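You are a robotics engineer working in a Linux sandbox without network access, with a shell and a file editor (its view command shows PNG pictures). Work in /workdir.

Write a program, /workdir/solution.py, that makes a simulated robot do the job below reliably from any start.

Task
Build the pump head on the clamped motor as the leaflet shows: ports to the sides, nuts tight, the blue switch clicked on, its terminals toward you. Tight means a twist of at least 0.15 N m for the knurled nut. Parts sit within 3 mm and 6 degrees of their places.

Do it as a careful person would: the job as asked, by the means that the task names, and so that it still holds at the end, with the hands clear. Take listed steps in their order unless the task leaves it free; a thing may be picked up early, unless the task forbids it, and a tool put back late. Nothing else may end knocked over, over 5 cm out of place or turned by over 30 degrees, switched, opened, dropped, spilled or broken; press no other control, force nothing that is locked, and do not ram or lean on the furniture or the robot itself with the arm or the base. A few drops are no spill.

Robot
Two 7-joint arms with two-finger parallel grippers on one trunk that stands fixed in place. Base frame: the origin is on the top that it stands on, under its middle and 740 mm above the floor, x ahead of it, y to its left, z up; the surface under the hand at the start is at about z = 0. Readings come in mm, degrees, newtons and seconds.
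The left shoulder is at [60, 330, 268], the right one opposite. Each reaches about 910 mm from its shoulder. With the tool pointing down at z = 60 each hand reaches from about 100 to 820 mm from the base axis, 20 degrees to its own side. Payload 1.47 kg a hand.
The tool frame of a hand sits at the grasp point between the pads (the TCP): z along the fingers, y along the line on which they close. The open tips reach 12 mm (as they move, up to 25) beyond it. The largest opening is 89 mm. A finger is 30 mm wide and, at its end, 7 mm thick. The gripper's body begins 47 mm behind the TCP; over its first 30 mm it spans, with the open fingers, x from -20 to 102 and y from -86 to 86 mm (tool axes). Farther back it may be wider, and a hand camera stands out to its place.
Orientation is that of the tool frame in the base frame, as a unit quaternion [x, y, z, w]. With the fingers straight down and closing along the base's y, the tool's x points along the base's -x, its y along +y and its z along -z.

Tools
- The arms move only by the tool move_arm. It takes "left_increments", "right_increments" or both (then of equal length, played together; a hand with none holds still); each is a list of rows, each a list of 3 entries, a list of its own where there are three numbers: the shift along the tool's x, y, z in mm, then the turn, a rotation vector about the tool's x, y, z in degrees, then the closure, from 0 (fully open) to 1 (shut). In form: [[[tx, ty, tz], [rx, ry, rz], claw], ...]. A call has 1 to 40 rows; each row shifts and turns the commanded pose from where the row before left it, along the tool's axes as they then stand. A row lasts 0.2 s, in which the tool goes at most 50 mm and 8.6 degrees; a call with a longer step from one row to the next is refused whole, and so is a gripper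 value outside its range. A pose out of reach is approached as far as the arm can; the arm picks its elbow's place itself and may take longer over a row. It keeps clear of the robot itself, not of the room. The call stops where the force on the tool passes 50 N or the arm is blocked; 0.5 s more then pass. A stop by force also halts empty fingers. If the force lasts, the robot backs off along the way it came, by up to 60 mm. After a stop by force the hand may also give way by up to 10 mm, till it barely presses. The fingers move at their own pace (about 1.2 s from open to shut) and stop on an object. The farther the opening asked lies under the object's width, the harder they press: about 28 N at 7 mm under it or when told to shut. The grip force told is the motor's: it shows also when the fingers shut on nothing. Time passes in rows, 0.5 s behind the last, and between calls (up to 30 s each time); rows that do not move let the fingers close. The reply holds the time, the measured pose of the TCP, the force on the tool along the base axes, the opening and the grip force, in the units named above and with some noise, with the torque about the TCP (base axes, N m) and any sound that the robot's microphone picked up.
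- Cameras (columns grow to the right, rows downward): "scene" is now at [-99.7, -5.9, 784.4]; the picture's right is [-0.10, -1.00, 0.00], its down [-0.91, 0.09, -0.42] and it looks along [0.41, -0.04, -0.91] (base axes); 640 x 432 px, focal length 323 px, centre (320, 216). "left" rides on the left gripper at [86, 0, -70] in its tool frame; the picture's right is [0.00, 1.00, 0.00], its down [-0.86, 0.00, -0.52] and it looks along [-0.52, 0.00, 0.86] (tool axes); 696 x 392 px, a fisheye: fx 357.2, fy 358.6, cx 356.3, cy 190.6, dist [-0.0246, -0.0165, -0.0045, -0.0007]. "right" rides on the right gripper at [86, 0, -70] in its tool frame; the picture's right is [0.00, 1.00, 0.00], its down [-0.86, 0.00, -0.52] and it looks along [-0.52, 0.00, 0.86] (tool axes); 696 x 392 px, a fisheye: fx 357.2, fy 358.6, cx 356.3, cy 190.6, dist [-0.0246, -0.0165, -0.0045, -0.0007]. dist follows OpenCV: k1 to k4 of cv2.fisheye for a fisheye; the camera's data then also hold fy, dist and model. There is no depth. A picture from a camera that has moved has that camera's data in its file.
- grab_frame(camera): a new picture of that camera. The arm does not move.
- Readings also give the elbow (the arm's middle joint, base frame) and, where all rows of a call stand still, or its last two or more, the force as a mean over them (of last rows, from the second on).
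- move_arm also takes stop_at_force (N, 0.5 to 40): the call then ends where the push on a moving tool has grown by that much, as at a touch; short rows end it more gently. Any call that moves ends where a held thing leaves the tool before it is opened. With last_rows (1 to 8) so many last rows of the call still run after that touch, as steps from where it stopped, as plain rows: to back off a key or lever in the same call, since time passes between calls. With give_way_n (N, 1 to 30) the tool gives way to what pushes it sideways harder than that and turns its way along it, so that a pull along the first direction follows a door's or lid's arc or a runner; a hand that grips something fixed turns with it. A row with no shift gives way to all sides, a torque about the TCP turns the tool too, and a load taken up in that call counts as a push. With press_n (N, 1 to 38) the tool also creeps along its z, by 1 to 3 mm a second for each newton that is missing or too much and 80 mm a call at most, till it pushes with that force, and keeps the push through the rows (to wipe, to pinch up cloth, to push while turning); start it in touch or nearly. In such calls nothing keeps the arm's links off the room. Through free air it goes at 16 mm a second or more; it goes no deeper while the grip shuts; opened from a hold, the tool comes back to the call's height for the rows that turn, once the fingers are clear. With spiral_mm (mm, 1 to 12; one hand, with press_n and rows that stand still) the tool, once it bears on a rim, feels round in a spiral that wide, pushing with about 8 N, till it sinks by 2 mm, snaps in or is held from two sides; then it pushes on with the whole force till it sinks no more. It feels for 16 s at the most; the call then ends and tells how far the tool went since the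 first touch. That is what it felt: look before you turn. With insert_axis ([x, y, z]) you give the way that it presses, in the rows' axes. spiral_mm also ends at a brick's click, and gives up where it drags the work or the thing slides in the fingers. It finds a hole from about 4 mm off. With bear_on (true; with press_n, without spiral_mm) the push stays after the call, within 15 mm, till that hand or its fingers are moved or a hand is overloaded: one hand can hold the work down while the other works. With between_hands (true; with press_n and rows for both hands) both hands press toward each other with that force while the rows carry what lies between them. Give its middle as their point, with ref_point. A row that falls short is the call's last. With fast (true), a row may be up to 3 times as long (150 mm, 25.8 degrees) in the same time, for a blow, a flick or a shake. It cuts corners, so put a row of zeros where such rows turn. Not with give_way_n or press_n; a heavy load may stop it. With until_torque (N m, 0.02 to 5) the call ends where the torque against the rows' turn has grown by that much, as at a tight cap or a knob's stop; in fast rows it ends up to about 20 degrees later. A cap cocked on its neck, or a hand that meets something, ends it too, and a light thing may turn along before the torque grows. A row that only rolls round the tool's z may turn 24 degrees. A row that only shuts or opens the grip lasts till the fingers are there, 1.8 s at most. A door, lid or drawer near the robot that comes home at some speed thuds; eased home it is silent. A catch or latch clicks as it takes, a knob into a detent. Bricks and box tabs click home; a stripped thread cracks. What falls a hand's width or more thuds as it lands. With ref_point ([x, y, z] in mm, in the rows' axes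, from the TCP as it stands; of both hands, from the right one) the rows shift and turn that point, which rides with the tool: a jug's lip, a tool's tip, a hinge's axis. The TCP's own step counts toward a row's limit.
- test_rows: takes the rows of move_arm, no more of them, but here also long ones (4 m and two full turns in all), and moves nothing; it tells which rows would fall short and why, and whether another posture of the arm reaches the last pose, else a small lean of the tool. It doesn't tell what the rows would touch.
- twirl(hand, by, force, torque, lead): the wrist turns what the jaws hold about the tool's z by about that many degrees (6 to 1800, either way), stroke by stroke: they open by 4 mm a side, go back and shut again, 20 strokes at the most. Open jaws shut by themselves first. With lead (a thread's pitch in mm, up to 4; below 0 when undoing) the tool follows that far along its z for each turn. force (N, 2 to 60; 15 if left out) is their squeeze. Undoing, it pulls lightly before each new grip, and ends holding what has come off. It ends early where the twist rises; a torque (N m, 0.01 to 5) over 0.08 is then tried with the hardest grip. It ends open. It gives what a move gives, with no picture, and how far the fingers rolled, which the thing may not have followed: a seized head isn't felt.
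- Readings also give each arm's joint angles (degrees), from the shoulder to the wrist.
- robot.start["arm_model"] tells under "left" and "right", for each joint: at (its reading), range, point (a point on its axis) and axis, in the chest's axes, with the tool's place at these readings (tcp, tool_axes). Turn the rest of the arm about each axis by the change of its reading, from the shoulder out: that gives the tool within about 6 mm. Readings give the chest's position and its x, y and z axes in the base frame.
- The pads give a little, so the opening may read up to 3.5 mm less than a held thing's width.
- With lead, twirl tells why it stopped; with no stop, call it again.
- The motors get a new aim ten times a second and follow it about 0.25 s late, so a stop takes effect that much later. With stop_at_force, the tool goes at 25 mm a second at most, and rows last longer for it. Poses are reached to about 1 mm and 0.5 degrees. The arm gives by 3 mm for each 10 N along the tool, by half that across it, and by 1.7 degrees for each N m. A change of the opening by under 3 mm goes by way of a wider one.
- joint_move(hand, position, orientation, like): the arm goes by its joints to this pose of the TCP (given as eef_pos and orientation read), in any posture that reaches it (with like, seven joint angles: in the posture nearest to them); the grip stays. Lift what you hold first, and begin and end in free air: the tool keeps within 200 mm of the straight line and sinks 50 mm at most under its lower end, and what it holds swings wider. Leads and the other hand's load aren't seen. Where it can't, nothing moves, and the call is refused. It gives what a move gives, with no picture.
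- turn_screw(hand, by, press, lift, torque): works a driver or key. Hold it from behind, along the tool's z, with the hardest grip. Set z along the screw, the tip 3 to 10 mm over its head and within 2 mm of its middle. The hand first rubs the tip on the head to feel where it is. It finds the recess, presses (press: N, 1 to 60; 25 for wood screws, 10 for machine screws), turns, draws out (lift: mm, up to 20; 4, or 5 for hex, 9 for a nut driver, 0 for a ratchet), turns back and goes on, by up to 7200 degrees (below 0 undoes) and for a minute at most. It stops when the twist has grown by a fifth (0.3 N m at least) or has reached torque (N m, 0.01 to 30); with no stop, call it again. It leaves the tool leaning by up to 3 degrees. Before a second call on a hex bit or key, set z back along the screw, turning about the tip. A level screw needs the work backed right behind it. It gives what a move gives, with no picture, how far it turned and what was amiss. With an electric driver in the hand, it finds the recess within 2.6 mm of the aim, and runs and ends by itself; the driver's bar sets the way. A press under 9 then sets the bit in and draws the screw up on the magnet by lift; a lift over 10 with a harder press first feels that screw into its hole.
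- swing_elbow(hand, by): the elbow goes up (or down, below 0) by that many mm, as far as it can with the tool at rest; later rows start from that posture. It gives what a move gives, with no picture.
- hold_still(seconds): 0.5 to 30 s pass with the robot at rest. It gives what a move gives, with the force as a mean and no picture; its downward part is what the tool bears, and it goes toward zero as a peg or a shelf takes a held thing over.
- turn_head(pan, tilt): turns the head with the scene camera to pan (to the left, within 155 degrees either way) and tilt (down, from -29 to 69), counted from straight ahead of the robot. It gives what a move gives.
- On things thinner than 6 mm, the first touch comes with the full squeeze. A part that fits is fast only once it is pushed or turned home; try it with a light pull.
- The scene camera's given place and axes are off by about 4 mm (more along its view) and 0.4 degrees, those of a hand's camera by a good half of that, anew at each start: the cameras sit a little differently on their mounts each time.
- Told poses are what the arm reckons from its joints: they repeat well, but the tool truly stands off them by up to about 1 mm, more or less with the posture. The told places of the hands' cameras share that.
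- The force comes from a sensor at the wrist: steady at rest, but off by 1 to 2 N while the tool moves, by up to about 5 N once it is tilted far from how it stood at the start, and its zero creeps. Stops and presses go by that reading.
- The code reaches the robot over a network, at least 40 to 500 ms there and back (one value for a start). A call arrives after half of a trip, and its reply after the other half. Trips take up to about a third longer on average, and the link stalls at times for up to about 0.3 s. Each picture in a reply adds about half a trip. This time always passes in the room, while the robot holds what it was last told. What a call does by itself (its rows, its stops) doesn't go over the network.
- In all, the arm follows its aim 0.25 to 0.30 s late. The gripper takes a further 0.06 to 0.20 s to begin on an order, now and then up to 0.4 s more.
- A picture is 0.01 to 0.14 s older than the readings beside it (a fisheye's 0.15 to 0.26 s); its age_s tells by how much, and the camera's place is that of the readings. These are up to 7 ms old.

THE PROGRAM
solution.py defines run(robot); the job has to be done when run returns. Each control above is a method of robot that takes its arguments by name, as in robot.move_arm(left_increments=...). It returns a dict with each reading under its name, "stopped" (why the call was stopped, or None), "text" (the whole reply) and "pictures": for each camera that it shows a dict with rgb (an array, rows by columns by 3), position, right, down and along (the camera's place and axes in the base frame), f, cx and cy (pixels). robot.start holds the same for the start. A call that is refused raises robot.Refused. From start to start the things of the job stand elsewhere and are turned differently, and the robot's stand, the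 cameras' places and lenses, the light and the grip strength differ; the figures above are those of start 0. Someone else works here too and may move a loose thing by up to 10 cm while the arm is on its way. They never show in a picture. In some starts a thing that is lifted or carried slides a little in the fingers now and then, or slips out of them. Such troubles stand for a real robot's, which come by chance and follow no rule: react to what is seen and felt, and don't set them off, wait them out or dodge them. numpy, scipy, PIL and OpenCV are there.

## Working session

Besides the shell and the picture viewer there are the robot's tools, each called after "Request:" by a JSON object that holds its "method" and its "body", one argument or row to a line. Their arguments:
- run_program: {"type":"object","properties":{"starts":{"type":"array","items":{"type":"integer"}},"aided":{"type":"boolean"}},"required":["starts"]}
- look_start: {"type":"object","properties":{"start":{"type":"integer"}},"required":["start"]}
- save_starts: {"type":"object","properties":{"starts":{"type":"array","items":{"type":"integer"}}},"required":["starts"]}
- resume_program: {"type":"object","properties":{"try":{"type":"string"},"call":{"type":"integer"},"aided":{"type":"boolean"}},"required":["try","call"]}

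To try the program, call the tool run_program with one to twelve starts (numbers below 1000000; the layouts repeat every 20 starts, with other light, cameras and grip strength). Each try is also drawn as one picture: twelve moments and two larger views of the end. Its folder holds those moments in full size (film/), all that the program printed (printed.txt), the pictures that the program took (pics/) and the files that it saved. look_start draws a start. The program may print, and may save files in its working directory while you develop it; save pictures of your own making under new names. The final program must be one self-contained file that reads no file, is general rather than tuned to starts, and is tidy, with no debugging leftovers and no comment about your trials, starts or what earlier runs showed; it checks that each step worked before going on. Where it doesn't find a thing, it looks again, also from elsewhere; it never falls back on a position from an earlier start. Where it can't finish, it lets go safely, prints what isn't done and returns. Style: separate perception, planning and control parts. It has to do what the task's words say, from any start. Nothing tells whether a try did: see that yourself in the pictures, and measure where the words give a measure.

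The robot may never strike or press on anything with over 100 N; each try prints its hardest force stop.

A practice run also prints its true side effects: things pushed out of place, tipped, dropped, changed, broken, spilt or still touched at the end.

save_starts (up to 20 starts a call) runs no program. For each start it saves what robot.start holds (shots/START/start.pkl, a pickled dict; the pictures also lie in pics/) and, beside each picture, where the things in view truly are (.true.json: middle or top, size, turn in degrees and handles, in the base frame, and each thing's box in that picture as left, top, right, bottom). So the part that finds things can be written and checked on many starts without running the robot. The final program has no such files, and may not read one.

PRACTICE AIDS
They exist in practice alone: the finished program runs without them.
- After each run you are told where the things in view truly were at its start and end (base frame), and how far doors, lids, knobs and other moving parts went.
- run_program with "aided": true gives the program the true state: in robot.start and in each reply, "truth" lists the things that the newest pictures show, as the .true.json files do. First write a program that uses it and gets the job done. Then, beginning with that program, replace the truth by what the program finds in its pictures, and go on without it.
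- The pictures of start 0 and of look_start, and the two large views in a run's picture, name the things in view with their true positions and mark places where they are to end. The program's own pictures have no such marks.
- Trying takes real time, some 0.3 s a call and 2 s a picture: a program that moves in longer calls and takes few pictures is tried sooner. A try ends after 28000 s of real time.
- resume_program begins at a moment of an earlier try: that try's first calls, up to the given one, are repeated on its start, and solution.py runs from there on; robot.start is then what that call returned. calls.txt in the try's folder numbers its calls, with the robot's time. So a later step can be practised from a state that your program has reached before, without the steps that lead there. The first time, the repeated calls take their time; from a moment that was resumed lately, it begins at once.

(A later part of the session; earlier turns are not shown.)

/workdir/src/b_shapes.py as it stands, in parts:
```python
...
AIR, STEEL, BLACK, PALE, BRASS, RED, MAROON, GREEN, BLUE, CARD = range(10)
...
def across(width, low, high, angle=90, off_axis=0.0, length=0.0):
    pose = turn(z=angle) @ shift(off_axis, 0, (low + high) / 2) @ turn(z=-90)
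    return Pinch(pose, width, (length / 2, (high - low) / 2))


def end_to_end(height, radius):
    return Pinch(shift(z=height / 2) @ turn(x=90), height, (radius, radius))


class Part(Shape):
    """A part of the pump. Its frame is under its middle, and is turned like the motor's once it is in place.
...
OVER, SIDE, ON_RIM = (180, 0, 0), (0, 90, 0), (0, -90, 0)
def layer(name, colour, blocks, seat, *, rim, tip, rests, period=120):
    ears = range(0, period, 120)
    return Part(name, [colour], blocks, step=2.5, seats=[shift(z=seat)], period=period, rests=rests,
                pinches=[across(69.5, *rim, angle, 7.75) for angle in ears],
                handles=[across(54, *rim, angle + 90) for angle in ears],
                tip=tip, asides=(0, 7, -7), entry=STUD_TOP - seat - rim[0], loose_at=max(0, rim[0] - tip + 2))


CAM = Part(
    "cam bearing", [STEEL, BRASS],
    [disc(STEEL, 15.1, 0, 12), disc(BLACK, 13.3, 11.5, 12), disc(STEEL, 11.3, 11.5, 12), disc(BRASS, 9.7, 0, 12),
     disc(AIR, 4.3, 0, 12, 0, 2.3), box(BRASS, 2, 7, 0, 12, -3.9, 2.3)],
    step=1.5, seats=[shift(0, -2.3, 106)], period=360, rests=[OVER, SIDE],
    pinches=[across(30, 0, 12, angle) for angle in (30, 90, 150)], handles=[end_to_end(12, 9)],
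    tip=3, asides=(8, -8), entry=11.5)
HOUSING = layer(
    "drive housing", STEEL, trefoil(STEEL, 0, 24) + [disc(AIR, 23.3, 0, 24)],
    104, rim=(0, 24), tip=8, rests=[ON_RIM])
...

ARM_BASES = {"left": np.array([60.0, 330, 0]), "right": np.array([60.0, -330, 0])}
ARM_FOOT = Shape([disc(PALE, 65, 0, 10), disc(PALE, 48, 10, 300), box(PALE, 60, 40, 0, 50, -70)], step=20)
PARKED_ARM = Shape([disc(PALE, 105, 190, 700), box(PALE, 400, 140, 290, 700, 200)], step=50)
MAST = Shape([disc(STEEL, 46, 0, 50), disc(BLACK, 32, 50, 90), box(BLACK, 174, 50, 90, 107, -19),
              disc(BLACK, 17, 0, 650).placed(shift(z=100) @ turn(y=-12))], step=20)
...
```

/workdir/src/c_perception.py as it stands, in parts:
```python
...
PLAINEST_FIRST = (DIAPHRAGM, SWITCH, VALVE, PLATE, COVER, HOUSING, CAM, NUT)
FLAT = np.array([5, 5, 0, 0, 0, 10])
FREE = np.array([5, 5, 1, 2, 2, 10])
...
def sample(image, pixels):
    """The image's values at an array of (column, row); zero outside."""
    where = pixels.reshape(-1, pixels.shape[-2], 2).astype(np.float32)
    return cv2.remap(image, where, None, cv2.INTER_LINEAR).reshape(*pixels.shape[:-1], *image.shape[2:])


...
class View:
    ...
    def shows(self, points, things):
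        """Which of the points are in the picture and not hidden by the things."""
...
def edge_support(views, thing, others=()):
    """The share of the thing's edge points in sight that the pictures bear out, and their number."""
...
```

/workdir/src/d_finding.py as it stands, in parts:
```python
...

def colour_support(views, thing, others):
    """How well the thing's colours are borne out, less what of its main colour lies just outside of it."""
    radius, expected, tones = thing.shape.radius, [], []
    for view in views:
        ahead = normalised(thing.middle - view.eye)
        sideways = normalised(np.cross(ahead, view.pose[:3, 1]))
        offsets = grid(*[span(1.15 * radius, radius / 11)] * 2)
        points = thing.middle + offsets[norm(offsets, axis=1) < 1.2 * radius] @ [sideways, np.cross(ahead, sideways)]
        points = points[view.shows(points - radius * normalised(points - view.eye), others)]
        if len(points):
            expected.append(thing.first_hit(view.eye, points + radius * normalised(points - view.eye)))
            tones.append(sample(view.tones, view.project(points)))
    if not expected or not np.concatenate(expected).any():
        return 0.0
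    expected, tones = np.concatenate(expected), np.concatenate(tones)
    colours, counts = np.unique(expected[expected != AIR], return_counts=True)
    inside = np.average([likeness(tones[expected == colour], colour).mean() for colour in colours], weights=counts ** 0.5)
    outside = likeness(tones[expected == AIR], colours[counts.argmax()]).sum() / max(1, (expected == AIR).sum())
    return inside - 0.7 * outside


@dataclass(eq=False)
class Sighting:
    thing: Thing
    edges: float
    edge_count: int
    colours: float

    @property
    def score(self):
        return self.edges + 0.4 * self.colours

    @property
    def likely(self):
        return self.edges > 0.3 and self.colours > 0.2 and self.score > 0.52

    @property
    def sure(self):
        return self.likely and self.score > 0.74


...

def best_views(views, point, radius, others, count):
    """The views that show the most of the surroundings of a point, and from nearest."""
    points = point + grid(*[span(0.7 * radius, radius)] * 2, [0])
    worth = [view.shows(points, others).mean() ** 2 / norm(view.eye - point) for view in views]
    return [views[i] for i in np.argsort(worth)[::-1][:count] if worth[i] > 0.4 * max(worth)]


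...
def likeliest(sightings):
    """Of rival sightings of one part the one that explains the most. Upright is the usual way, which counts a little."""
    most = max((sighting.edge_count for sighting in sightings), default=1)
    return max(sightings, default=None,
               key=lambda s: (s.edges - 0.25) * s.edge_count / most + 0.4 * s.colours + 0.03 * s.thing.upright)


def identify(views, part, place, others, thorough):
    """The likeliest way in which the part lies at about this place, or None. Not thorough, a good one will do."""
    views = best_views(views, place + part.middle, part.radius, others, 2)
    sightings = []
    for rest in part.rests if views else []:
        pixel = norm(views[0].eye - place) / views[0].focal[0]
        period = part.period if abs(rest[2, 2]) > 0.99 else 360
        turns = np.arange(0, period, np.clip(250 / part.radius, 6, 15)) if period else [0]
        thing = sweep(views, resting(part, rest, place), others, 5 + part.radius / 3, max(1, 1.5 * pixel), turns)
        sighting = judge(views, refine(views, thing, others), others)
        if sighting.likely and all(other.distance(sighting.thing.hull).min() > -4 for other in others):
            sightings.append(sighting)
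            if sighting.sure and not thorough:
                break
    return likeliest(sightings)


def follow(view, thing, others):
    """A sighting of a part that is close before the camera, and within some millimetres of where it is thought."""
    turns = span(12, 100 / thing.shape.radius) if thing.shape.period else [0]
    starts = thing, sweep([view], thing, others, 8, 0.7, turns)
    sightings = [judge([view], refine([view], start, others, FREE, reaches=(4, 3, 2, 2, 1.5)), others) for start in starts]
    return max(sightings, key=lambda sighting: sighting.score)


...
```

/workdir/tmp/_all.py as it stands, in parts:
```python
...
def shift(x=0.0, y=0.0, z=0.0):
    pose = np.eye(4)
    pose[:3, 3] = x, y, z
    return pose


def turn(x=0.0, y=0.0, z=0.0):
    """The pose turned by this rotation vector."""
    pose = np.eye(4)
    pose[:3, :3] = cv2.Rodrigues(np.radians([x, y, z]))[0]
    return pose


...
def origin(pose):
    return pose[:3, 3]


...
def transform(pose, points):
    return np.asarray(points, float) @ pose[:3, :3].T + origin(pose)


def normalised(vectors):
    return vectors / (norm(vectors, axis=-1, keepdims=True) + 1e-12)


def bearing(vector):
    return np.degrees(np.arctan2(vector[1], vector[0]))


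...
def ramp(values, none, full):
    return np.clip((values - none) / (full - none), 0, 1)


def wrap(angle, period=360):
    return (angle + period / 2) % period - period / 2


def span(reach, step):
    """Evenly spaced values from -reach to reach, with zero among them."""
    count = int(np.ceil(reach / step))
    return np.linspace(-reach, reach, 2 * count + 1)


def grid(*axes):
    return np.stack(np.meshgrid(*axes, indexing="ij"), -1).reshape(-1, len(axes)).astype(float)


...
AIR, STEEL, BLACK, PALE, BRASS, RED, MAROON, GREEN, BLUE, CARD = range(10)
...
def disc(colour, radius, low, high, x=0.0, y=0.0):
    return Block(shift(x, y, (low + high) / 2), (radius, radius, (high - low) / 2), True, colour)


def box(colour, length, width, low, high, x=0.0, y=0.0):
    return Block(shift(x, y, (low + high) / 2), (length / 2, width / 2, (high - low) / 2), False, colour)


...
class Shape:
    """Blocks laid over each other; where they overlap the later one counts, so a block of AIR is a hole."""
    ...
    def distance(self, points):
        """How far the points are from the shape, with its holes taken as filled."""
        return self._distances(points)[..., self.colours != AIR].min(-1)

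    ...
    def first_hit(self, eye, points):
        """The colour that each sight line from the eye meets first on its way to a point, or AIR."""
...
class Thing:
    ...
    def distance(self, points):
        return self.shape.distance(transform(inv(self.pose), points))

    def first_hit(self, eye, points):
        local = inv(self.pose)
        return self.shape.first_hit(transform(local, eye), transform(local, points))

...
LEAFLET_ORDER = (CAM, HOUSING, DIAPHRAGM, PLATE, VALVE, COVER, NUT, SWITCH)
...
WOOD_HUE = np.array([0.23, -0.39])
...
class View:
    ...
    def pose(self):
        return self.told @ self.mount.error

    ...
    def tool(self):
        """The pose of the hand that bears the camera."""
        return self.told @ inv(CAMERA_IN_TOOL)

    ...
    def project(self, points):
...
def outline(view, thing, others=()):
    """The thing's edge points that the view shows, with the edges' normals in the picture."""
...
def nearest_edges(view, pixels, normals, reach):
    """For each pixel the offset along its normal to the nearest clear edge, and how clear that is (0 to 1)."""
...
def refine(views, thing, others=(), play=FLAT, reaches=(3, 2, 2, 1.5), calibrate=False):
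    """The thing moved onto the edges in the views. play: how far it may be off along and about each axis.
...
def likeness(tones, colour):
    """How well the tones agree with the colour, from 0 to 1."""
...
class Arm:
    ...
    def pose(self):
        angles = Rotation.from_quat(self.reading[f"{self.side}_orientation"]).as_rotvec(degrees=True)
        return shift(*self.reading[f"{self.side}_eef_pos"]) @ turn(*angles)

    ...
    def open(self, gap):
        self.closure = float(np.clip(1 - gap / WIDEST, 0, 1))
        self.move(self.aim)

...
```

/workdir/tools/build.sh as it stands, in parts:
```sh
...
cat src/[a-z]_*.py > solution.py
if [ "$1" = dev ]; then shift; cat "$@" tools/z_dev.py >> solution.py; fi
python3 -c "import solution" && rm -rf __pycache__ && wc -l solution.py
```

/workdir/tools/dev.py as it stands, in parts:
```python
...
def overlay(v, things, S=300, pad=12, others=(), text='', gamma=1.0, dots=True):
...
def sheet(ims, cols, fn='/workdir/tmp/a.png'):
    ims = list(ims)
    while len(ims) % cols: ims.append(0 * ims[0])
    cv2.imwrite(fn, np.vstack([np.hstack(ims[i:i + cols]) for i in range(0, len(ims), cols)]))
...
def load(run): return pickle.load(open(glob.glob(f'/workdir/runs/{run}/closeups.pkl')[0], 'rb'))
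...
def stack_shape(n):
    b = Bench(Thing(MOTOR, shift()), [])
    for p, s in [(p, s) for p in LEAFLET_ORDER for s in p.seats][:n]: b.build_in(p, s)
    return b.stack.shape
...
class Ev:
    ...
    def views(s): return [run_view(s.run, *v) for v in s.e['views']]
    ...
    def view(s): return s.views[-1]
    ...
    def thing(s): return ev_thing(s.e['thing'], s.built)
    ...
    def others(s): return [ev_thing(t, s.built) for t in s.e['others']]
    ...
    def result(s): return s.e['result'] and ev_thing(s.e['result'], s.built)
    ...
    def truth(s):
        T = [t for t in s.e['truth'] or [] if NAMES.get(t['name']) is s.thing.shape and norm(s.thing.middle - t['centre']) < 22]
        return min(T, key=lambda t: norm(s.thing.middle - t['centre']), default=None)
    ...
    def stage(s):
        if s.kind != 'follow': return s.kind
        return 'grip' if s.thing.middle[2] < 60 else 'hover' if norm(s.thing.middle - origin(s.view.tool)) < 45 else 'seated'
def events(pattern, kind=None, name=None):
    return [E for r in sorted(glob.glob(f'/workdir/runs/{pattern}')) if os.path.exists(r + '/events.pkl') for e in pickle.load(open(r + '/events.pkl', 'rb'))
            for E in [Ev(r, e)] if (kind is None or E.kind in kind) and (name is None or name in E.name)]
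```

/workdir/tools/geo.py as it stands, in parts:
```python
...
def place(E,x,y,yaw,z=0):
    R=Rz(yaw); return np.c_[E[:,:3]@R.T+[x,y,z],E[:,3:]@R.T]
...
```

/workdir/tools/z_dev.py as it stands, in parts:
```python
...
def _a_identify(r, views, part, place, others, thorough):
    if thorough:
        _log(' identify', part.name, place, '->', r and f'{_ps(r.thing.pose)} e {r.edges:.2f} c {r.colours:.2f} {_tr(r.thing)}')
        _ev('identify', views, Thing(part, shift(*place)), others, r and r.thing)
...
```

```bash
cd /workdir
cat > tmp/v.py <<'E'
exec(open('/workdir/tools/dev.py').read())
E=[e for e in events('017*',None,'cam') if e.truth and e.truth['tilt']==0 and e.result and e.result.upright]
import collections; print(collections.Counter(e.stage for e in E))
G=[e for e in E if e.stage in('grip','hover')]
sheet([overlay(e.view,e.result,S=330,pad=2,text=e.tag+' '+e.stage+f" {wrap(e.truth['yaw']+90-bearing(e.view.tool[:,0])):.0f}",gamma=.6,dots=False) for e in G[4:12]],4)
E
OMP_NUM_THREADS=1 python3 tmp/v.py
```

```text
Counter({'identify': 26, 'seated': 20, 'grip': 8, 'hover': 6})
```

View /workdir/tmp/a.png

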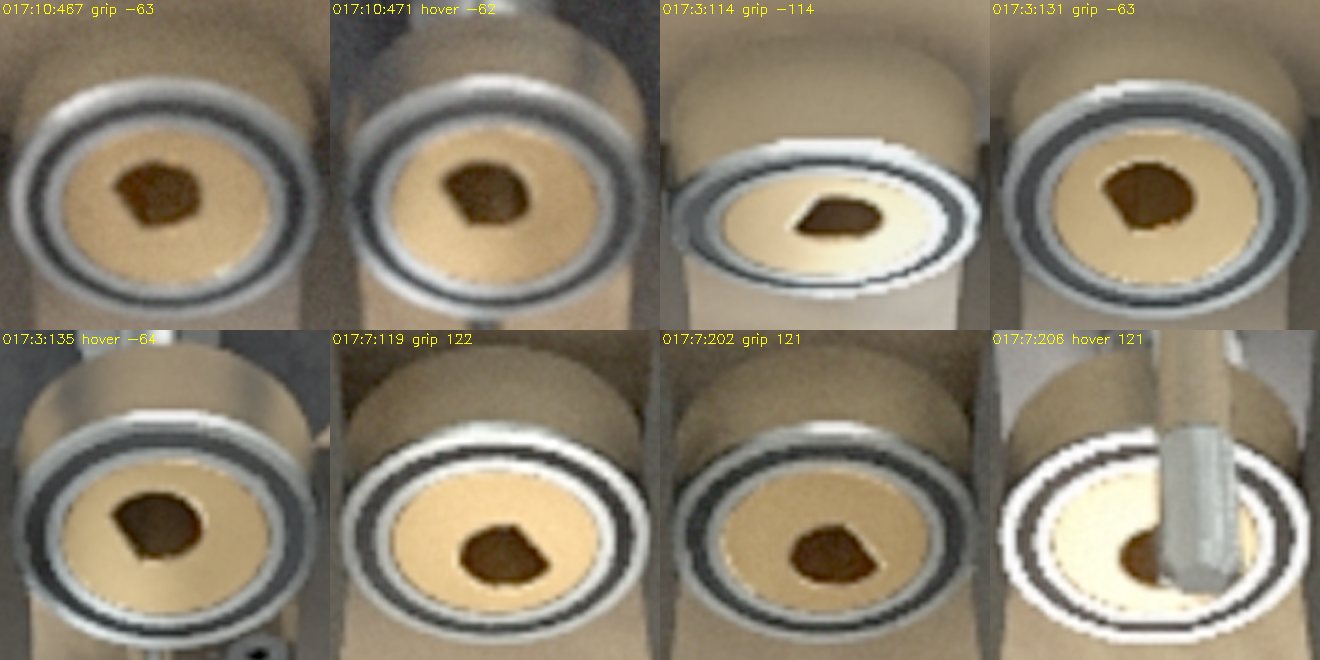

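```bash
cd /workdir && cat tmp/fp.log; cat > tmp/v.py <<'E'
exec(open('/workdir/tools/dev.py').read())
E=[e for e in events('017*',None,'cam') if e.truth and e.truth['tilt']==0 and e.result and e.result.upright and e.stage!='seated' and (e.stage!='identify' or e.truth['centre'][2]<20)]
G=[e for e in E if e.stage!='identify']
def mk(p,step=.8):
    return Shape([disc(STEEL, p['r0'], 0, 12), disc(BLACK, p['r1'], 11, 12), disc(AIR,p['r1'],p['zs'],12),disc(STEEL, p['r2'], 10, 12), disc(AIR,p['r3'],10,12), disc(BRASS, p['r3'], 0, p['zb']),
     disc(AIR, p['rh'], 0, 13, 0, p['e']), box(BRASS, 2, 7, 0, p['zb'], -p['fl']-1, p['e'])],step)
def run(p,S,show=False):
    V=mk(p); s=0; out=[]
    for e in S:
        yaw=e.truth['yaw']+90; T=shift(*origin(e.result.pose))@turn(z=yaw)
        th=refine([e.view],Thing(V,T),e.others,np.array([2,2,.5,1,1,10 if show else .3]),reaches=(3,2,1.5,1.5) if show else (2,1.5))
        pts,nr=outline(e.view,th,e.others); o,c=nearest_edges(e.view,e.view.project(pts),nr,2); top=transform(inv(th.pose),pts)[:,2]>10
        s+=(c*np.minimum(o**2,1))[top].sum()/c[top].sum()
        out.append(wrap(bearing(th.pose[:,0])-yaw))
    if show: print(np.round(out,1), 'rms',np.sqrt(np.mean(np.square(out))).round(1))
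    return s/len(S)
p=dict(r0=15.1,r1=13.3,r2=11.3,r3=9.7,rh=4.3,e=2.3,fl=2.9,zb=12,zs=12)
run(p,G,True); run(p,[e for e in E if e not in G],True)
best=run(p,G)
for st in (.1,.05):
    for k in p:
        for d in (st,-st):
            while True:
                q=dict(p); q[k]+=d; s=run(q,G)
                if s<best-.0003: best,p=s,q
                else: break
    print(best,{k:round(v,2) for k,v in p.items()})
run(p,G,True); run(p,[e for e in E if e not in G],True); print([e.stage[0] for e in G])
E
time OMP_NUM_THREADS=1 python3 tmp/v.py
```

```text
66
[ 0.6  2.4  4.4 -0.   3.7  3.2  1.   6.   5.2  5.6  0.3  0.   3.3  2.3] rms 3.4
[-4.6 -2.4  0.8 -2.7  0.1  2.   2.7 -0.2  0.8  1.5  2.4 -1.8  4.9  2.3  0.5 -4.6 -5.2 -3.6  3. ] rms 2.9
0.1908589092117142 {'r0': 14.7, 'r1': 13.2, 'r2': 11.3, 'r3': 9.8, 'rh': 4.3, 'e': 2.4, 'fl': 3.0, 'zb': 12, 'zs': 12}
0.18518408891035956 {'r0': 14.65, 'r1': 13.2, 'r2': 11.3, 'r3': 9.85, 'rh': 4.3, 'e': 2.4, 'fl': 3.0, 'zb': 11.95, 'zs': 11.95}
[-1.5 -0.2  1.6 -0.1  1.5  1.4 -1.2  3.   3.7  3.8 -1.3  0.   1.2  1.5] rms 1.9
[-4.6 -2.4 -1.  -3.8 -0.9 -0.1 -1.3 -0.2 -0.6  1.8 -0.4 -4.3  1.9  1.5  1.7 -5.1 -6.  -4.6  1.8] rms 2.9
['g', 'h', 'g', 'h', 'g', 'h', 'g', 'g', 'h', 'g', 'g', 'h', 'g', 'h']
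real	0m45.959s
user	0m26.275s
sys	0m0.469s
```

```bash
cd /workdir && python3 - <<'E'
s=open('src/b_shapes.py').read()
a=s.index('CAM = Part('); b=s.index('HOUSING = layer(')
s=s[:a]+'''CAM = Part(
    "cam bearing", [STEEL, BRASS],
    [disc(STEEL, 14.75, 0, 12), disc(BLACK, 13.2, 11.5, 12), disc(STEEL, 11.3, 11.5, 12), disc(BRASS, 9.85, 0, 12),
     disc(AIR, 4.3, 0, 12, 0, 2.4), box(BRASS, 2, 7, 0, 12, -4, 2.4)],
    step=1, seats=[shift(0, -2.4, 106)], period=360, rests=[OVER, SIDE],
    pinches=[across(30, 0, 12, angle) for angle in (30, 90, 150)],
    handles=[end_to_end(12, 9), *(across(30, 0, 12, angle) for angle in range(0, 180, 15) if angle % 60 != 30)],
    tip=3, asides=(8, -8), entry=11.5)
'''+s[b:]
s=s.replace("box(BLACK, 174, 50, 90, 107, -19)","box(BLACK, 184, 60, 86, 111, -19)")
s=s.replace('''
ARM_BASES = {''','''BACK_WALL = Shape([box(PALE, 100, 2000, -100, 1200, 530)], step=500)

ARM_BASES = {''')
open('src/b_shapes.py','w').write(s)
E
sleep 420; cat tmp/fp.log; ps aux | grep t_fp | head -3
```

```text
66
```

```bash
cd /workdir && for i in $(seq 56); do pgrep -f t_fp.py >/dev/null || break; sleep 10; done; cat tmp/fp.log
```

```text
66
1089
```

```bash
cd /workdir && cat > tmp/v.py <<'E'
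exec(open('/workdir/tools/dev.py').read())
import collections
A=pickle.load(open('tmp/fp.pkl','rb'))
C=collections.defaultdict(list)
for a in A: C[a['name'],a['label'],'table' if a['z']<3 else 'foot' if a['z']<20 else 'deck', 'flat' if a['tilt'] in(0,180) else 'side'].append(a)
for k in sorted(C):
    L=C[k]; print(k,len(L),'e',np.percentile([a['e'] for a in L],[0,10,50,90,100]),'c',np.percentile([a['c'] for a in L],[0,10,50,90,100]))
F=[a for a in A if a['label']==0]; F.sort(key=lambda a:-a['e']-.4*a['c'])
ims=[]
for a in F[:40]:
    im=a['im'].copy(); cv2.putText(im,f"{a['e']:.2f} {a['c']:.2f} {a['dist']:.0f}",(1,115),0,.4,(0,255,255)); ims.append(im)
sheet(ims,10)
E
python3 tmp/v.py
```

```text
('cam bearing', 0, 'deck', 'side') 19 e [0.33 0.4  0.45 0.69 0.77] c [0.22 0.3  0.39 0.64 0.66]
('cam bearing', 0, 'foot', 'side') 26 e [0.31 0.41 0.5  0.74 0.8 ] c [0.21 0.3  0.44 0.55 0.61]
('cam bearing', 0, 'table', 'flat') 4 e [0.35 0.38 0.45 0.5  0.52] c [0.27 0.28 0.31 0.43 0.47]
('cam bearing', 0, 'table', 'side') 35 e [0.39 0.4  0.48 0.7  0.84] c [0.21 0.24 0.33 0.56 0.69]
('cam bearing', 1, 'deck', 'flat') 6 e [0.52 0.52 0.58 0.62 0.62] c [0.22 0.24 0.29 0.31 0.31]
('cam bearing', 1, 'table', 'flat') 73 e [0.44 0.53 0.61 0.69 0.79] c [0.21 0.32 0.49 0.67 0.77]
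('cam bearing', 1, 'table', 'side') 2 e [0.38 0.4  0.47 0.54 0.56] c [0.26 0.29 0.4  0.51 0.54]
('cam bearing', 2, 'deck', 'side') 16 e [0.36 0.37 0.43 0.57 0.79] c [0.27 0.3  0.4  0.51 0.54]
('cam bearing', 2, 'table', 'flat') 6 e [0.37 0.38 0.42 0.48 0.53] c [0.22 0.23 0.28 0.39 0.4 ]
('cam bearing', 2, 'table', 'side') 13 e [0.39 0.4  0.46 0.55 0.67] c [0.21 0.25 0.41 0.57 0.64]
('check valve', 0, 'table', 'side') 3 e [0.45 0.45 0.46 0.66 0.71] c [0.26 0.28 0.37 0.6  0.66]
('check valve', 1, 'table', 'flat') 150 e [0.33 0.54 0.69 0.74 0.78] c [0.25 0.52 0.79 0.84 0.89]
('check valve', 1, 'table', 'side') 24 e [0.41 0.43 0.56 0.63 0.64] c [0.29 0.42 0.51 0.63 0.68]
('check valve', 2, 'table', 'flat') 1 e [0.59 0.59 0.59 0.59 0.59] c [0.73 0.73 0.73 0.73 0.73]
('check valve', 2, 'table', 'side') 1 e [0.63 0.63 0.63 0.63 0.63] c [0.43 0.43 0.43 0.43 0.43]
('diaphragm', 1, 'table', 'flat') 57 e [0.49 0.58 0.71 0.8  0.84] c [0.82 0.89 0.97 0.98 0.98]
('diaphragm', 2, 'table', 'flat') 3 e [0.34 0.37 0.53 0.54 0.55] c [0.62 0.67 0.86 0.86 0.86]
('drive housing', 0, 'deck', 'flat') 1 e [0.36 0.36 0.36 0.36 0.36] c [0.52 0.52 0.52 0.52 0.52]
('drive housing', 0, 'deck', 'side') 1 e [0.35 0.35 0.35 0.35 0.35] c [0.49 0.49 0.49 0.49 0.49]
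('drive housing', 0, 'foot', 'flat') 1 e [0.4 0.4 0.4 0.4 0.4] c [0.37 0.37 0.37 0.37 0.37]
('drive housing', 0, 'foot', 'side') 13 e [0.32 0.35 0.56 0.61 0.62] c [0.4  0.44 0.7  0.82 0.84]
('drive housing', 0, 'table', 'flat') 7 e [0.34 0.36 0.45 0.56 0.6 ] c [0.43 0.47 0.61 0.8  0.81]
('drive housing', 0, 'table', 'side') 37 e [0.31 0.35 0.46 0.65 0.79] c [0.23 0.31 0.5  0.79 0.93]
('drive housing', 1, 'table', 'flat') 60 e [0.52 0.59 0.71 0.74 0.77] c [0.47 0.55 0.67 0.78 0.89]
('drive housing', 1, 'table', 'side') 6 e [0.33 0.36 0.4  0.45 0.5 ] c [0.92 0.93 0.95 0.96 0.96]
('drive housing', 2, 'deck', 'flat') 2 e [0.33 0.34 0.36 0.39 0.4 ] c [0.59 0.59 0.59 0.6  0.6 ]
('drive housing', 2, 'deck', 'side') 10 e [0.3  0.34 0.41 0.52 0.72] c [0.21 0.25 0.46 0.65 0.67]
('drive housing', 2, 'table', 'flat') 2 e [0.39 0.39 0.4  0.4  0.4 ] c [0.56 0.57 0.59 0.62 0.62]
('drive housing', 2, 'table', 'side') 5 e [0.33 0.33 0.34 0.46 0.54] c [0.43 0.44 0.46 0.6  0.68]
('head cover', 0, 'deck', 'flat') 2 e [0.33 0.35 0.43 0.51 0.53] c [0.33 0.35 0.43 0.52 0.54]
('head cover', 0, 'table', 'flat') 10 e [0.33 0.37 0.44 0.63 0.66] c [0.26 0.33 0.4  0.53 0.62]
('head cover', 0, 'table', 'side') 17 e [0.31 0.32 0.45 0.54 0.64] c [0.26 0.28 0.38 0.55 0.76]
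('head cover', 1, 'table', 'flat') 58 e [0.31 0.42 0.55 0.64 0.75] c [0.52 0.73 0.89 0.93 0.95]
('head cover', 2, 'table', 'flat') 29 e [0.45 0.48 0.58 0.61 0.63] c [0.22 0.25 0.31 0.39 0.48]
('head cover', 2, 'table', 'side') 2 e [0.42 0.42 0.43 0.43 0.43] c [0.25 0.3  0.5  0.69 0.74]
('knurled nut', 0, 'table', 'side') 3 e [0.34 0.36 0.46 0.52 0.54] c [0.32 0.32 0.32 0.46 0.5 ]
('knurled nut', 1, 'table', 'flat') 155 e [0.31 0.38 0.61 0.72 0.79] c [0.52 0.7  0.83 0.9  0.92]
('knurled nut', 1, 'table', 'side') 24 e [0.31 0.35 0.39 0.46 0.61] c [0.56 0.63 0.78 0.87 0.9 ]
('knurled nut', 2, 'deck', 'flat') 4 e [0.44 0.45 0.49 0.55 0.57] c [0.47 0.48 0.49 0.5  0.5 ]
('knurled nut', 2, 'deck', 'side') 7 e [0.4  0.44 0.49 0.52 0.53] c [0.23 0.27 0.36 0.44 0.51]
('knurled nut', 2, 'table', 'flat') 11 e [0.37 0.41 0.47 0.56 0.57] c [0.21 0.26 0.41 0.58 0.64]
('knurled nut', 2, 'table', 'side') 12 e [0.39 0.46 0.53 0.61 0.74] c [0.23 0.24 0.44 0.59 0.68]
('pressure switch', 0, 'table', 'flat') 3 e [0.34 0.35 0.38 0.5  0.52] c [0.32 0.33 0.37 0.47 0.5 ]
('pressure switch', 0, 'table', 'side') 5 e [0.38 0.39 0.43 0.48 0.49] c [0.28 0.3  0.34 0.42 0.43]
('pressure switch', 1, 'table', 'flat') 42 e [0.35 0.46 0.55 0.66 0.69] c [0.49 0.59 0.7  0.76 0.78]
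('pressure switch', 1, 'table', 'side') 7 e [0.46 0.5  0.57 0.61 0.62] c [0.47 0.51 0.67 0.69 0.7 ]
('pressure switch', 2, 'table', 'flat') 6 e [0.47 0.5  0.56 0.6  0.63] c [0.6  0.66 0.79 0.83 0.84]
('valve plate', 0, 'deck', 'side') 2 e [0.42 0.43 0.43 0.44 0.44] c [0.71 0.72 0.75 0.78 0.79]
('valve plate', 0, 'foot', 'side') 9 e [0.32 0.37 0.45 0.58 0.61] c [0.31 0.37 0.54 0.73 0.8 ]
('valve plate', 0, 'table', 'flat') 2 e [0.41 0.41 0.42 0.44 0.44] c [0.47 0.51 0.68 0.86 0.9 ]
('valve plate', 0, 'table', 'side') 20 e [0.3  0.4  0.49 0.67 0.8 ] c [0.21 0.22 0.38 0.71 0.79]
('valve plate', 1, 'table', 'flat') 57 e [0.6  0.62 0.68 0.73 0.8 ] c [0.69 0.74 0.81 0.85 0.89]
('valve plate', 2, 'deck', 'flat') 1 e [0.42 0.42 0.42 0.42 0.42] c [0.58 0.58 0.58 0.58 0.58]
('valve plate', 2, 'deck', 'side') 4 e [0.33 0.35 0.41 0.49 0.52] c [0.48 0.5  0.57 0.6  0.6 ]
('valve plate', 2, 'table', 'flat') 12 e [0.4  0.41 0.44 0.49 0.51] c [0.26 0.3  0.33 0.44 0.47]
('valve plate', 2, 'table', 'side') 1 e [0.43 0.43 0.43 0.43 0.43] c [0.27 0.27 0.27 0.27 0.27]
```

View /workdir/tmp/a.png

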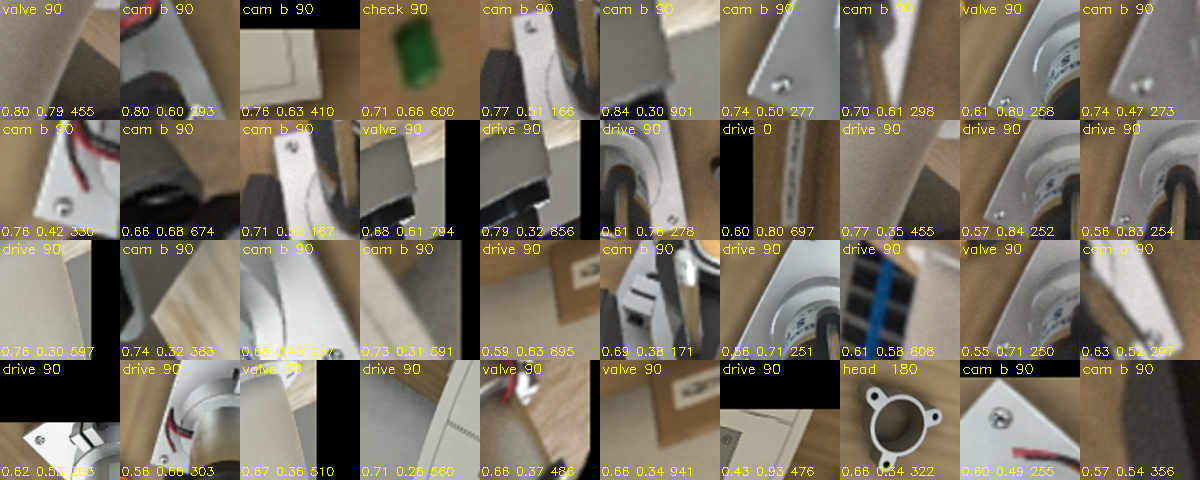

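```bash
cd /workdir && cat > tmp/v.py <<'E'
exec(open('/workdir/tools/dev.py').read())
import collections
A=pickle.load(open('tmp/fp.pkl','rb'))
for a in A:
    (ex,r),t=a['f'][0].T,a['f'][1]
    cols,cnt=np.unique(ex[ex!=AIR],return_counts=True)
    if not len(cols): a.update(ins=0,ring=1,wood=0,con=0,minc=0); continue
    L=[likeness(t[ex==c],c).mean() for c in cols]; a['ins']=np.average(L,weights=cnt**.5)
    out=(ex==AIR); 
    O=[likeness(t[out],c).sum()/max(1,out.sum()) for c in cols]
    a['ring']=O[cnt.argmax()]
    a['con']=max([l-o for l,o,n in zip(L,O,cnt) if n>.15*cnt.sum()])
    a['wood']=(ramp(norm(t[out,:2]-WOOD_HUE,axis=1),.2,.1)).sum()/max(1,out.sum())
def rep(name,f):
    print(name,{l:f"{sum(f(a) for a in A if a['label']==l)}/{sum(a['label']==l for a in A)}" for l in(0,1,2)}, 'lost',collections.Counter((a['name'][:6],a['tilt'],a['z']) for a in A if a['label']==1 and not f(a) and a['dist']<520 and a['vis']>.9).most_common(6))
for k in('vis','dist','ins','ring','con','wood'): print(k,*[np.percentile([a[k] for a in A if a['label']==l],[1,5,25,50,75,95,99]) for l in(0,1)])
rep('vis',lambda a:a['vis']>.6); rep('dist',lambda a:a['dist']<650)
rep('con',lambda a:a['con']>.35)
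rep('wood',lambda a:a['wood']>.6); rep('ring',lambda a:a['ring']<.2)
f=lambda a:a['vis']>.5 and a['dist']<700 and a['ring']<.2
rep('all',f); print(collections.Counter((a['name'][:6],a['tilt'],a['z']) for a in A if a['label']==0 and f(a)))
ims=[]
for a in [a for a in A if a['label']==0 and f(a)][:30]+[a for a in A if a['label']==1 and a['ring']>.2][:10]:
    im=a['im'].copy(); cv2.putText(im,f"{a['e']:.2f} {a['ins']:.2f} {a['ring']:.2f}",(1,115),0,.4,(0,255,255)); ims.append(im)
sheet(ims,10)
E
python3 tmp/v.py
```

```text
vis [0.11 0.16 0.53 0.83 1.   1.   1.  ] [0.38 0.66 1.   1.   1.   1.   1.  ]
dist [151.13 181.27 277.65 449.4  697.51 868.26 900.01] [208.51 363.2  381.22 403.04 483.37 619.71 692.58]
ins [0.33 0.39 0.7  0.86 0.98 1.   1.  ] [0.39 0.53 0.72 0.83 0.91 0.99 1.  ]
ring [0.01 0.02 0.27 0.44 0.63 0.88 1.  ] [0.   0.   0.02 0.03 0.05 0.11 0.29]
con [0.   0.06 0.27 0.41 0.55 0.75 0.87] [0.38 0.58 0.76 0.86 0.94 0.98 0.99]
wood [0.   0.14 0.34 0.52 0.68 0.88 0.98] [0.49 0.83 0.94 0.96 0.99 1.   1.  ]
vis {0: '152/220', 1: '690/721', 2: '123/148'} lost []
dist {0: '150/220', 1: '696/721', 2: '140/148'} lost []
con {0: '137/220', 1: '717/721', 2: '99/148'} lost []
wood {0: '76/220', 1: '706/721', 2: '98/148'} lost [(('cam be', 180, 104), 4), (('pressu', 0, 0), 4), (('check ', 180, 0), 3), (('cam be', 0, 104), 2)]
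ring {0: '45/220', 1: '707/721', 2: '108/148'} lost [(('drive ', 0, 0), 5), (('cam be', 180, 104), 4), (('cam be', 0, 104), 2)]
all {0: '17/220', 1: '679/721', 2: '88/148'} lost [(('drive ', 0, 0), 5), (('cam be', 180, 104), 4), (('cam be', 0, 104), 2)]
Counter({('head c', 180, 0): 4, ('head c', 90, 0): 3, ('valve ', 90, 104): 2, ('drive ', 90, 8): 1, ('valve ', 90, 8): 1, ('pressu', 90, 0): 1, ('head c', 0, 104): 1, ('drive ', 90, 0): 1, ('drive ', 0, 0): 1, ('valve ', 90, 0): 1, ('cam be', 90, 8): 1})
```

View /workdir/tmp/a.png

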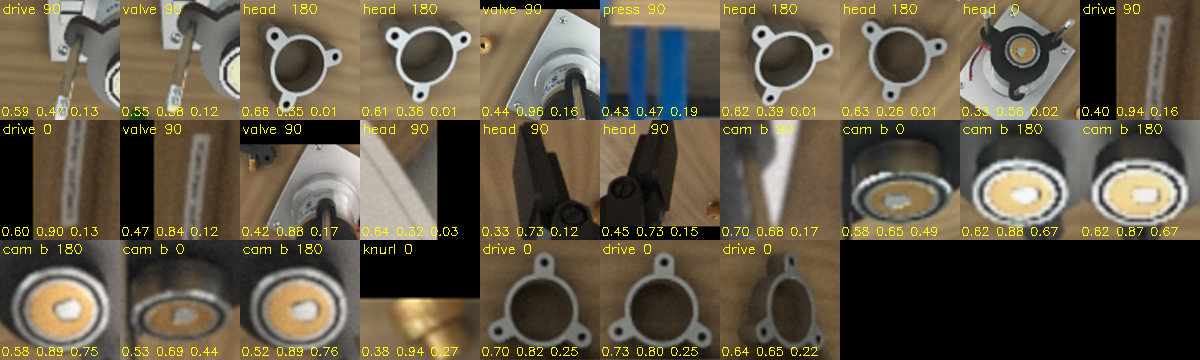

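```bash
cd /workdir && python3 - <<'E'
s=open('tmp/v.py').read(); s=s[:s.index("for k in('vis'")]
s+='''
for c,i in ((.45,.4),(.5,.42),(.55,.42),(.6,.42)):
    f=lambda a:a['vis']>.55 and a['dist']<750 and a['con']>c and a['ins']>i
    rep(str(c),f); print('   ',collections.Counter((a['name'][:6],a['tilt'],a['z']) for a in A if a['label']==0 and f(a)))
f=lambda a:a['vis']>.55 and a['dist']<750 and a['con']>(.45 if a['tilt'] in(0,180) else .65) and a['ins']>.42
rep('mix',f); print('   ',collections.Counter((a['name'][:6],a['tilt'],a['z']) for a in A if a['label']==0 and f(a)))
for n in PARTS:
  for flat in (1,0):
    L=[(a['con'],a['ins']) for a in A if a['name']==n and a['label']==1 and (a['tilt'] in(0,180))==flat and a['vis']>.9]
    if L: print(n,flat,len(L),*np.percentile(L,[0,5,50],axis=0).T)
'''
exec(s)
E
```

```text
0.45 {0: '49/220', 1: '675/721', 2: '45/148'} lost [(('drive ', 0, 0), 3), (('cam be', 0, 104), 2), (('cam be', 0, 0), 1), (('pressu', 0, 0), 1)]
    Counter({('cam be', 90, 8): 11, ('drive ', 90, 8): 6, ('cam be', 90, 0): 6, ('valve ', 90, 8): 5, ('cam be', 90, 104): 4, ('head c', 90, 0): 4, ('drive ', 90, 0): 3, ('valve ', 90, 104): 2, ('pressu', 0, 0): 1, ('pressu', 90, 0): 1, ('drive ', 90, 104): 1, ('drive ', 0, 104): 1, ('head c', 0, 104): 1, ('valve ', 90, 0): 1, ('cam be', 180, 0): 1, ('drive ', 0, 0): 1})
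0.5 {0: '40/220', 1: '670/721', 2: '35/148'} lost [(('drive ', 0, 0), 4), (('cam be', 0, 0), 3), (('cam be', 0, 104), 2), (('pressu', 0, 0), 2)]
    Counter({('cam be', 90, 8): 9, ('drive ', 90, 8): 5, ('cam be', 90, 0): 5, ('valve ', 90, 8): 4, ('head c', 90, 0): 4, ('cam be', 90, 104): 3, ('drive ', 90, 0): 3, ('valve ', 90, 104): 2, ('pressu', 0, 0): 1, ('drive ', 0, 104): 1, ('head c', 0, 104): 1, ('cam be', 180, 0): 1, ('drive ', 0, 0): 1})
0.55 {0: '25/220', 1: '668/721', 2: '28/148'} lost [(('drive ', 0, 0), 5), (('cam be', 0, 0), 4), (('cam be', 0, 104), 2), (('pressu', 0, 0), 2)]
    Counter({('cam be', 90, 8): 5, ('drive ', 90, 8): 5, ('head c', 90, 0): 4, ('valve ', 90, 8): 3, ('valve ', 90, 104): 2, ('cam be', 90, 0): 2, ('head c', 0, 104): 1, ('cam be', 180, 0): 1, ('drive ', 0, 0): 1, ('drive ', 90, 0): 1})
0.6 {0: '19/220', 1: '656/721', 2: '22/148'} lost [(('drive ', 0, 0), 7), (('cam be', 0, 0), 6), (('cam be', 0, 104), 2), (('pressu', 0, 0), 2), (('check ', 180, 0), 1), (('cam be', 180, 0), 1)]
    Counter({('drive ', 90, 8): 4, ('cam be', 90, 8): 3, ('head c', 90, 0): 3, ('valve ', 90, 8): 2, ('valve ', 90, 104): 2, ('head c', 0, 104): 1, ('cam be', 180, 0): 1, ('drive ', 0, 0): 1, ('cam be', 90, 0): 1, ('drive ', 90, 0): 1})
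mix {0: '15/220', 1: '673/721', 2: '29/148'} lost [(('drive ', 0, 0), 3), (('cam be', 0, 104), 2), (('cam be', 0, 0), 1), (('pressu', 0, 0), 1), (('knurle', 90, 0), 1)]
    Counter({('drive ', 90, 8): 3, ('valve ', 90, 104): 2, ('head c', 90, 0): 2, ('pressu', 0, 0): 1, ('cam be', 90, 8): 1, ('valve ', 90, 8): 1, ('drive ', 0, 104): 1, ('head c', 0, 104): 1, ('cam be', 180, 0): 1, ('drive ', 0, 0): 1, ('cam be', 90, 0): 1})
cam bearing 1 71 [0.24 0.36 0.72] [0.22 0.36 0.62]
cam bearing 0 1 [0.79 0.79 0.79] [0.58 0.58 0.58]
drive housing 1 50 [0.42 0.43 0.69] [0.55 0.61 0.74]
drive housing 0 6 [0.93 0.93 0.95] [0.95 0.95 0.96]
diaphragm 1 51 [0.97 0.98 0.98] [0.85 0.91 0.99]
valve plate 1 46 [0.66 0.73 0.82] [0.72 0.74 0.84]
check valve 1 142 [0.58 0.78 0.95] [0.47 0.57 0.83]
check valve 0 23 [0.73 0.79 0.89] [0.47 0.52 0.6 ]
head cover 1 43 [0.56 0.68 0.94] [0.61 0.66 0.91]
knurled nut 1 148 [0.6  0.7  0.86] [0.63 0.76 0.9 ]
knurled nut 0 22 [0.63 0.67 0.84] [0.74 0.75 0.9 ]
pressure switch 1 40 [0.36 0.62 0.81] [0.35 0.53 0.69]
pressure switch 0 5 [0.67 0.69 0.76] [0.53 0.55 0.67]
```

```bash
cd /workdir && python3 - <<'E'
s=open('src/d_finding.py').read()
a=s.index('def colour_support('); b=s.index('def best_views(')
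s=s[:a]+'''def colour_support(views, thing, others):
    """How well the thing's colours are borne out, and by how much one of them stands out from its surroundings."""
    radius, expected, tones = thing.shape.radius, [], []
    for view in views:
        ahead = normalised(thing.middle - view.eye)
        sideways = normalised(np.cross(ahead, view.pose[:3, 1]))
        offsets = grid(*[span(1.4 * radius, radius / 11)] * 2)
        points = thing.middle + offsets[norm(offsets, axis=1) < 1.45 * radius] @ [sideways, np.cross(ahead, sideways)]
        points = points[view.shows(points - radius * normalised(points - view.eye), others)]
        if len(points):
            expected.append(thing.first_hit(view.eye, points + radius * normalised(points - view.eye)))
            tones.append(sample(view.tones, view.project(points)))
    if not expected or not np.concatenate(expected).any():
        return 0.0, 0.0
    expected, tones = np.concatenate(expected), np.concatenate(tones)
    colours, counts = np.unique(expected[expected != AIR], return_counts=True)
    inside = np.array([likeness(tones[expected == colour], colour).mean() for colour in colours])
    outside = np.array([likeness(tones[expected == AIR], colour).sum() for colour in colours])
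    contrast = inside - outside / max(1, (expected == AIR).sum())
    return np.average(inside, weights=counts ** 0.5), contrast[counts > 0.15 * counts.sum()].max()


@dataclass(eq=False)
class Sighting:
    thing: Thing
    edges: float
    edge_count: int
    colours: float
    contrast: float

    @property
    def score(self):
        return self.edges + 0.2 * (self.colours + self.contrast)

    @property
    def borne_out(self):
        """Good enough for a part that is expected in just this place."""
        return self.edges > 0.33 and self.colours > 0.2

    @property
    def likely(self):
        """Good enough for a part that is searched for. One on its side is easily feigned by any straight edge."""
        flat = abs(self.thing.pose[2, 2]) > 0.95
        return self.edges > 0.3 and self.colours > 0.2 and self.contrast > (0.22 if flat else 0.6) and self.score > 0.56

    @property
    def sure(self):
        return self.likely and self.score > 0.77


def judge(views, thing, others):
    return Sighting(thing, *edge_support(views, thing, others), *colour_support(views, thing, others))


'''+s[b:]
s=s.replace("0.4 * s.colours + 0.03 * s.thing.upright)","s.score - s.edges + 0.03 * s.thing.upright)")
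s=s.replace('''    worth = [view.shows(points, others).mean() ** 2 / norm(view.eye - point) for view in views]
    return [views[i] for i in np.argsort(worth)[::-1][:count] if worth[i] > 0.4 * max(worth)]''',
'''    worth = [view.shows(points, others).mean() ** 2 / norm(view.eye - point) * (norm(view.eye - point) < FARTHEST_SIGHT)
             for view in views]
    return [views[i] for i in np.argsort(worth)[::-1][:count] if worth[i] > 0.4 * max(worth)]''')
s=s.replace('''        if sighting.likely and all(other.distance(sighting.thing.hull).min() > -4 for other in others):
''','''        hull = sighting.thing.hull
        if (sighting.likely and views[0].shows(hull, others).mean() > 0.5
                and all(other.distance(hull).min() > -4 for other in others)):
''')
open('src/d_finding.py','w').write(s)
s=open('src/c_perception.py').read()
s=s.replace("FLAT = np","FARTHEST_SIGHT = 800\nFLAT = np")
open('src/c_perception.py','w').write(s)
s=open('tools/z_dev.py').read()
s=s.replace("c {r.colours:.2f}","c {r.colours:.2f} {r.contrast:.2f}")
open('tools/z_dev.py','w').write(s)
E
cat > tmp/v.py <<'E'
exec(open('/workdir/tools/dev.py').read())
ORD=[(p, s) for p in LEAFLET_ORDER for s in p.seats]
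import collections; C=collections.defaultdict(list)
for e in events('017*',('follow',)):
    if e.truth:
        s=follow(e.view,e.thing,e.others); C[e.name,e.stage].append((s.edges,s.colours))
for k in C: print(k,len(C[k]),np.min(C[k],0),np.median(C[k],0))
ON=np.array([.7,.7,3,2,2,1])
for e in events('017_start7',('stack',)):
    if e.others and norm(e.others[0].middle-origin(e.view.tool))>50 and e.n>245:
        st=Thing(stack_shape(e.built+1),e.result.pose); p,seat=ORD[e.built+1]; o=[]
        for h in np.linspace(0,p.entry,4):
            t=Thing(p,st.pose@shift(z=h)@seat); s=judge([e.view],refine([e.view],t,[st],ON,(4,3,2,2,1.5)),[st]); o.append(f'{s.edges:.2f} {s.colours:.2f} {(s.thing.middle-t.middle).round(1)}')
        print('absent',p.name[:9],*o)
        st=e.result; p,seat=ORD[e.built]; o=[]
        for h in np.linspace(0,p.entry,4):
            t=Thing(p,st.pose@shift(z=h)@seat); s=judge([e.view],refine([e.view],t,[st],ON,(4,3,2,2,1.5)),[st]); o.append(f'{s.edges:.2f} {s.colours:.2f} {(s.thing.middle-t.middle).round(1)}')
        print('   there',p.name[:9],*o)
E
OMP_NUM_THREADS=1 python3 tmp/v.py
```

```text
('cam bearing', 'grip') 11 [0.48 0.44] [0.7  0.67]
('cam bearing', 'hover') 8 [0.54 0.44] [0.66 0.8 ]
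('cam bearing', 'seated') 20 [0.55 0.46] [0.68 0.79]
('drive housing', 'grip') 1 [0.69 0.51] [0.69 0.51]
('drive housing', 'hover') 1 [0.71 0.77] [0.71 0.77]
('drive housing', 'seated') 1 [0.77 0.92] [0.77 0.92]
('diaphragm', 'grip') 1 [0.8 1. ] [0.8 1. ]
('diaphragm', 'hover') 1 [0.66 0.99] [0.66 0.99]
('diaphragm', 'seated') 1 [0.67 0.98] [0.67 0.98]
('valve plate', 'grip') 1 [0.74 0.7 ] [0.74 0.7 ]
('valve plate', 'hover') 1 [0.66 0.82] [0.66 0.82]
('valve plate', 'seated') 1 [0.69 0.85] [0.69 0.85]
('check valve', 'grip') 3 [0.47 0.65] [0.54 0.66]
('check valve', 'hover') 3 [0.45 0.65] [0.47 0.67]
('check valve', 'seated') 3 [0.77 0.78] [0.77 0.79]
('head cover', 'grip') 1 [0.57 0.9 ] [0.57 0.9 ]
('head cover', 'hover') 1 [0.56 0.93] [0.56 0.93]
('head cover', 'seated') 1 [0.57 0.92] [0.57 0.92]
('knurled nut', 'grip') 2 [0.61 0.77] [0.62 0.81]
('knurled nut', 'hover') 1 [0.55 0.87] [0.55 0.87]
absent drive hou 0.11 0.59 [0.2 0.1 0.1] 0.08 0.36 [0.1 0.3 0.3] 0.09 0.26 [-0.4 -0.2 -0.5] 0.06 0.22 [-0.1  0.2 -0.3]
   there cam beari 0.69 0.82 [-0.2  0.9  0.9] 0.51 0.70 [-0.3  0.3 -0.9] 0.38 0.60 [-0.5 -0.7 -1.7] 0.27 0.52 [-0.1  0.6 -0.8]
absent diaphragm 0.30 0.00 [ 0.4  0.2 -0.2] 0.14 0.01 [-0.4  0.1 -1.1] 0.09 0.06 [-0.2 -0.1  0.3] 0.06 0.11 [-0.2 -0.1 -0.5]
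   there drive hou 0.79 0.92 [ 0.4  0.4 -0.6] 0.28 0.59 [0.1 0.7 0.6] 0.10 0.36 [-0.5  0.  -0.8] 0.09 0.25 [-0.  -0.5  0.2]
absent valve pla 0.15 0.02 [ 0.2  0.1 -0.7] 0.07 0.09 [-0.  -0.3  0.4] 0.09 0.14 [0.1 0.4 0.1] 0.08 0.18 [-0.   0.7  0.8]
   there diaphragm 0.67 0.98 [0.4 0.4 0.8] 0.08 0.77 [-0.   0.   0.3] 0.07 0.55 [0.1 0.4 0.5] 0.09 0.39 [-0.1  0.4 -0.8]
absent check val 0.18 0.16 [ 0.1  0.2 -0.2] 0.35 0.24 [0.3 0.3 0.4] 0.36 0.26 [ 0.4  0.2 -1.8] 0.27 0.36 [ 0.3  0.3 -0.3]
   there valve pla 0.69 0.85 [-0.2 -0.   0.9] 0.19 0.74 [-0.3 -0.2 -0.9] 0.08 0.57 [-0.4 -0.1 -0.9] 0.08 0.40 [ 0.6 -0.6  0.4]
absent check val 0.32 0.01 [ 0.6 -0.1 -2.4] 0.21 0.10 [ 0.5 -0.1 -1.5] 0.24 0.16 [ 0.9 -0.1 -2.1] 0.21 0.28 [ 0.8 -0.1 -1.8]
   there check val 0.77 0.79 [ 0.1 -0.  -1.1] 0.49 0.63 [ 0.4 -0.   0.4] 0.53 0.63 [ 0.6 -0.1 -1.8] 0.46 0.59 [ 0.7 -0.1 -3.5]
absent check val 0.23 0.08 [-0.3  0.1 -1.6] 0.23 0.18 [-0.5  0.3 -0.1] 0.28 0.22 [-0.8  0.4 -0.9] 0.25 0.33 [-0.5  0.4 -1.4]
   there check val 0.79 0.78 [-0.   0.  -0.9] 0.47 0.67 [-0.2  0.1  0.3] 0.51 0.65 [-0.5  0.2 -1.8] 0.48 0.61 [-0.6  0.2 -3.6]
absent head cove 0.16 0.01 [-0.3  0.  -0.6] 0.08 0.02 [-0.2 -0.4 -0.6] 0.10 0.03 [-0.1 -0.1 -0.3] 0.07 0.03 [ 0.1  0.1 -0.9]
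   there check val 0.78 0.81 [-0.   0.1 -0.5] 0.44 0.70 [0.2 0.4 0.4] 0.48 0.66 [ 0.2  0.6 -1.4] 0.44 0.62 [ 0.2  0.7 -3.2]
absent knurled n 0.08 0.08 [ 0.2 -0.1  1.9] 0.06 0.08 [ 0.  -0.1  0.6] 0.07 0.08 [-0.1  0.  -0.2] 0.05 0.07 [ 0.  -0.   0.4]
   there head cove 0.57 0.93 [0.1 0.4 0.5] 0.26 0.82 [ 0.2  0.3 -1.9] 0.15 0.60 [ 0.1  0.1 -0.1] 0.10 0.49 [ 0.3 -0.4 -1.2]
```

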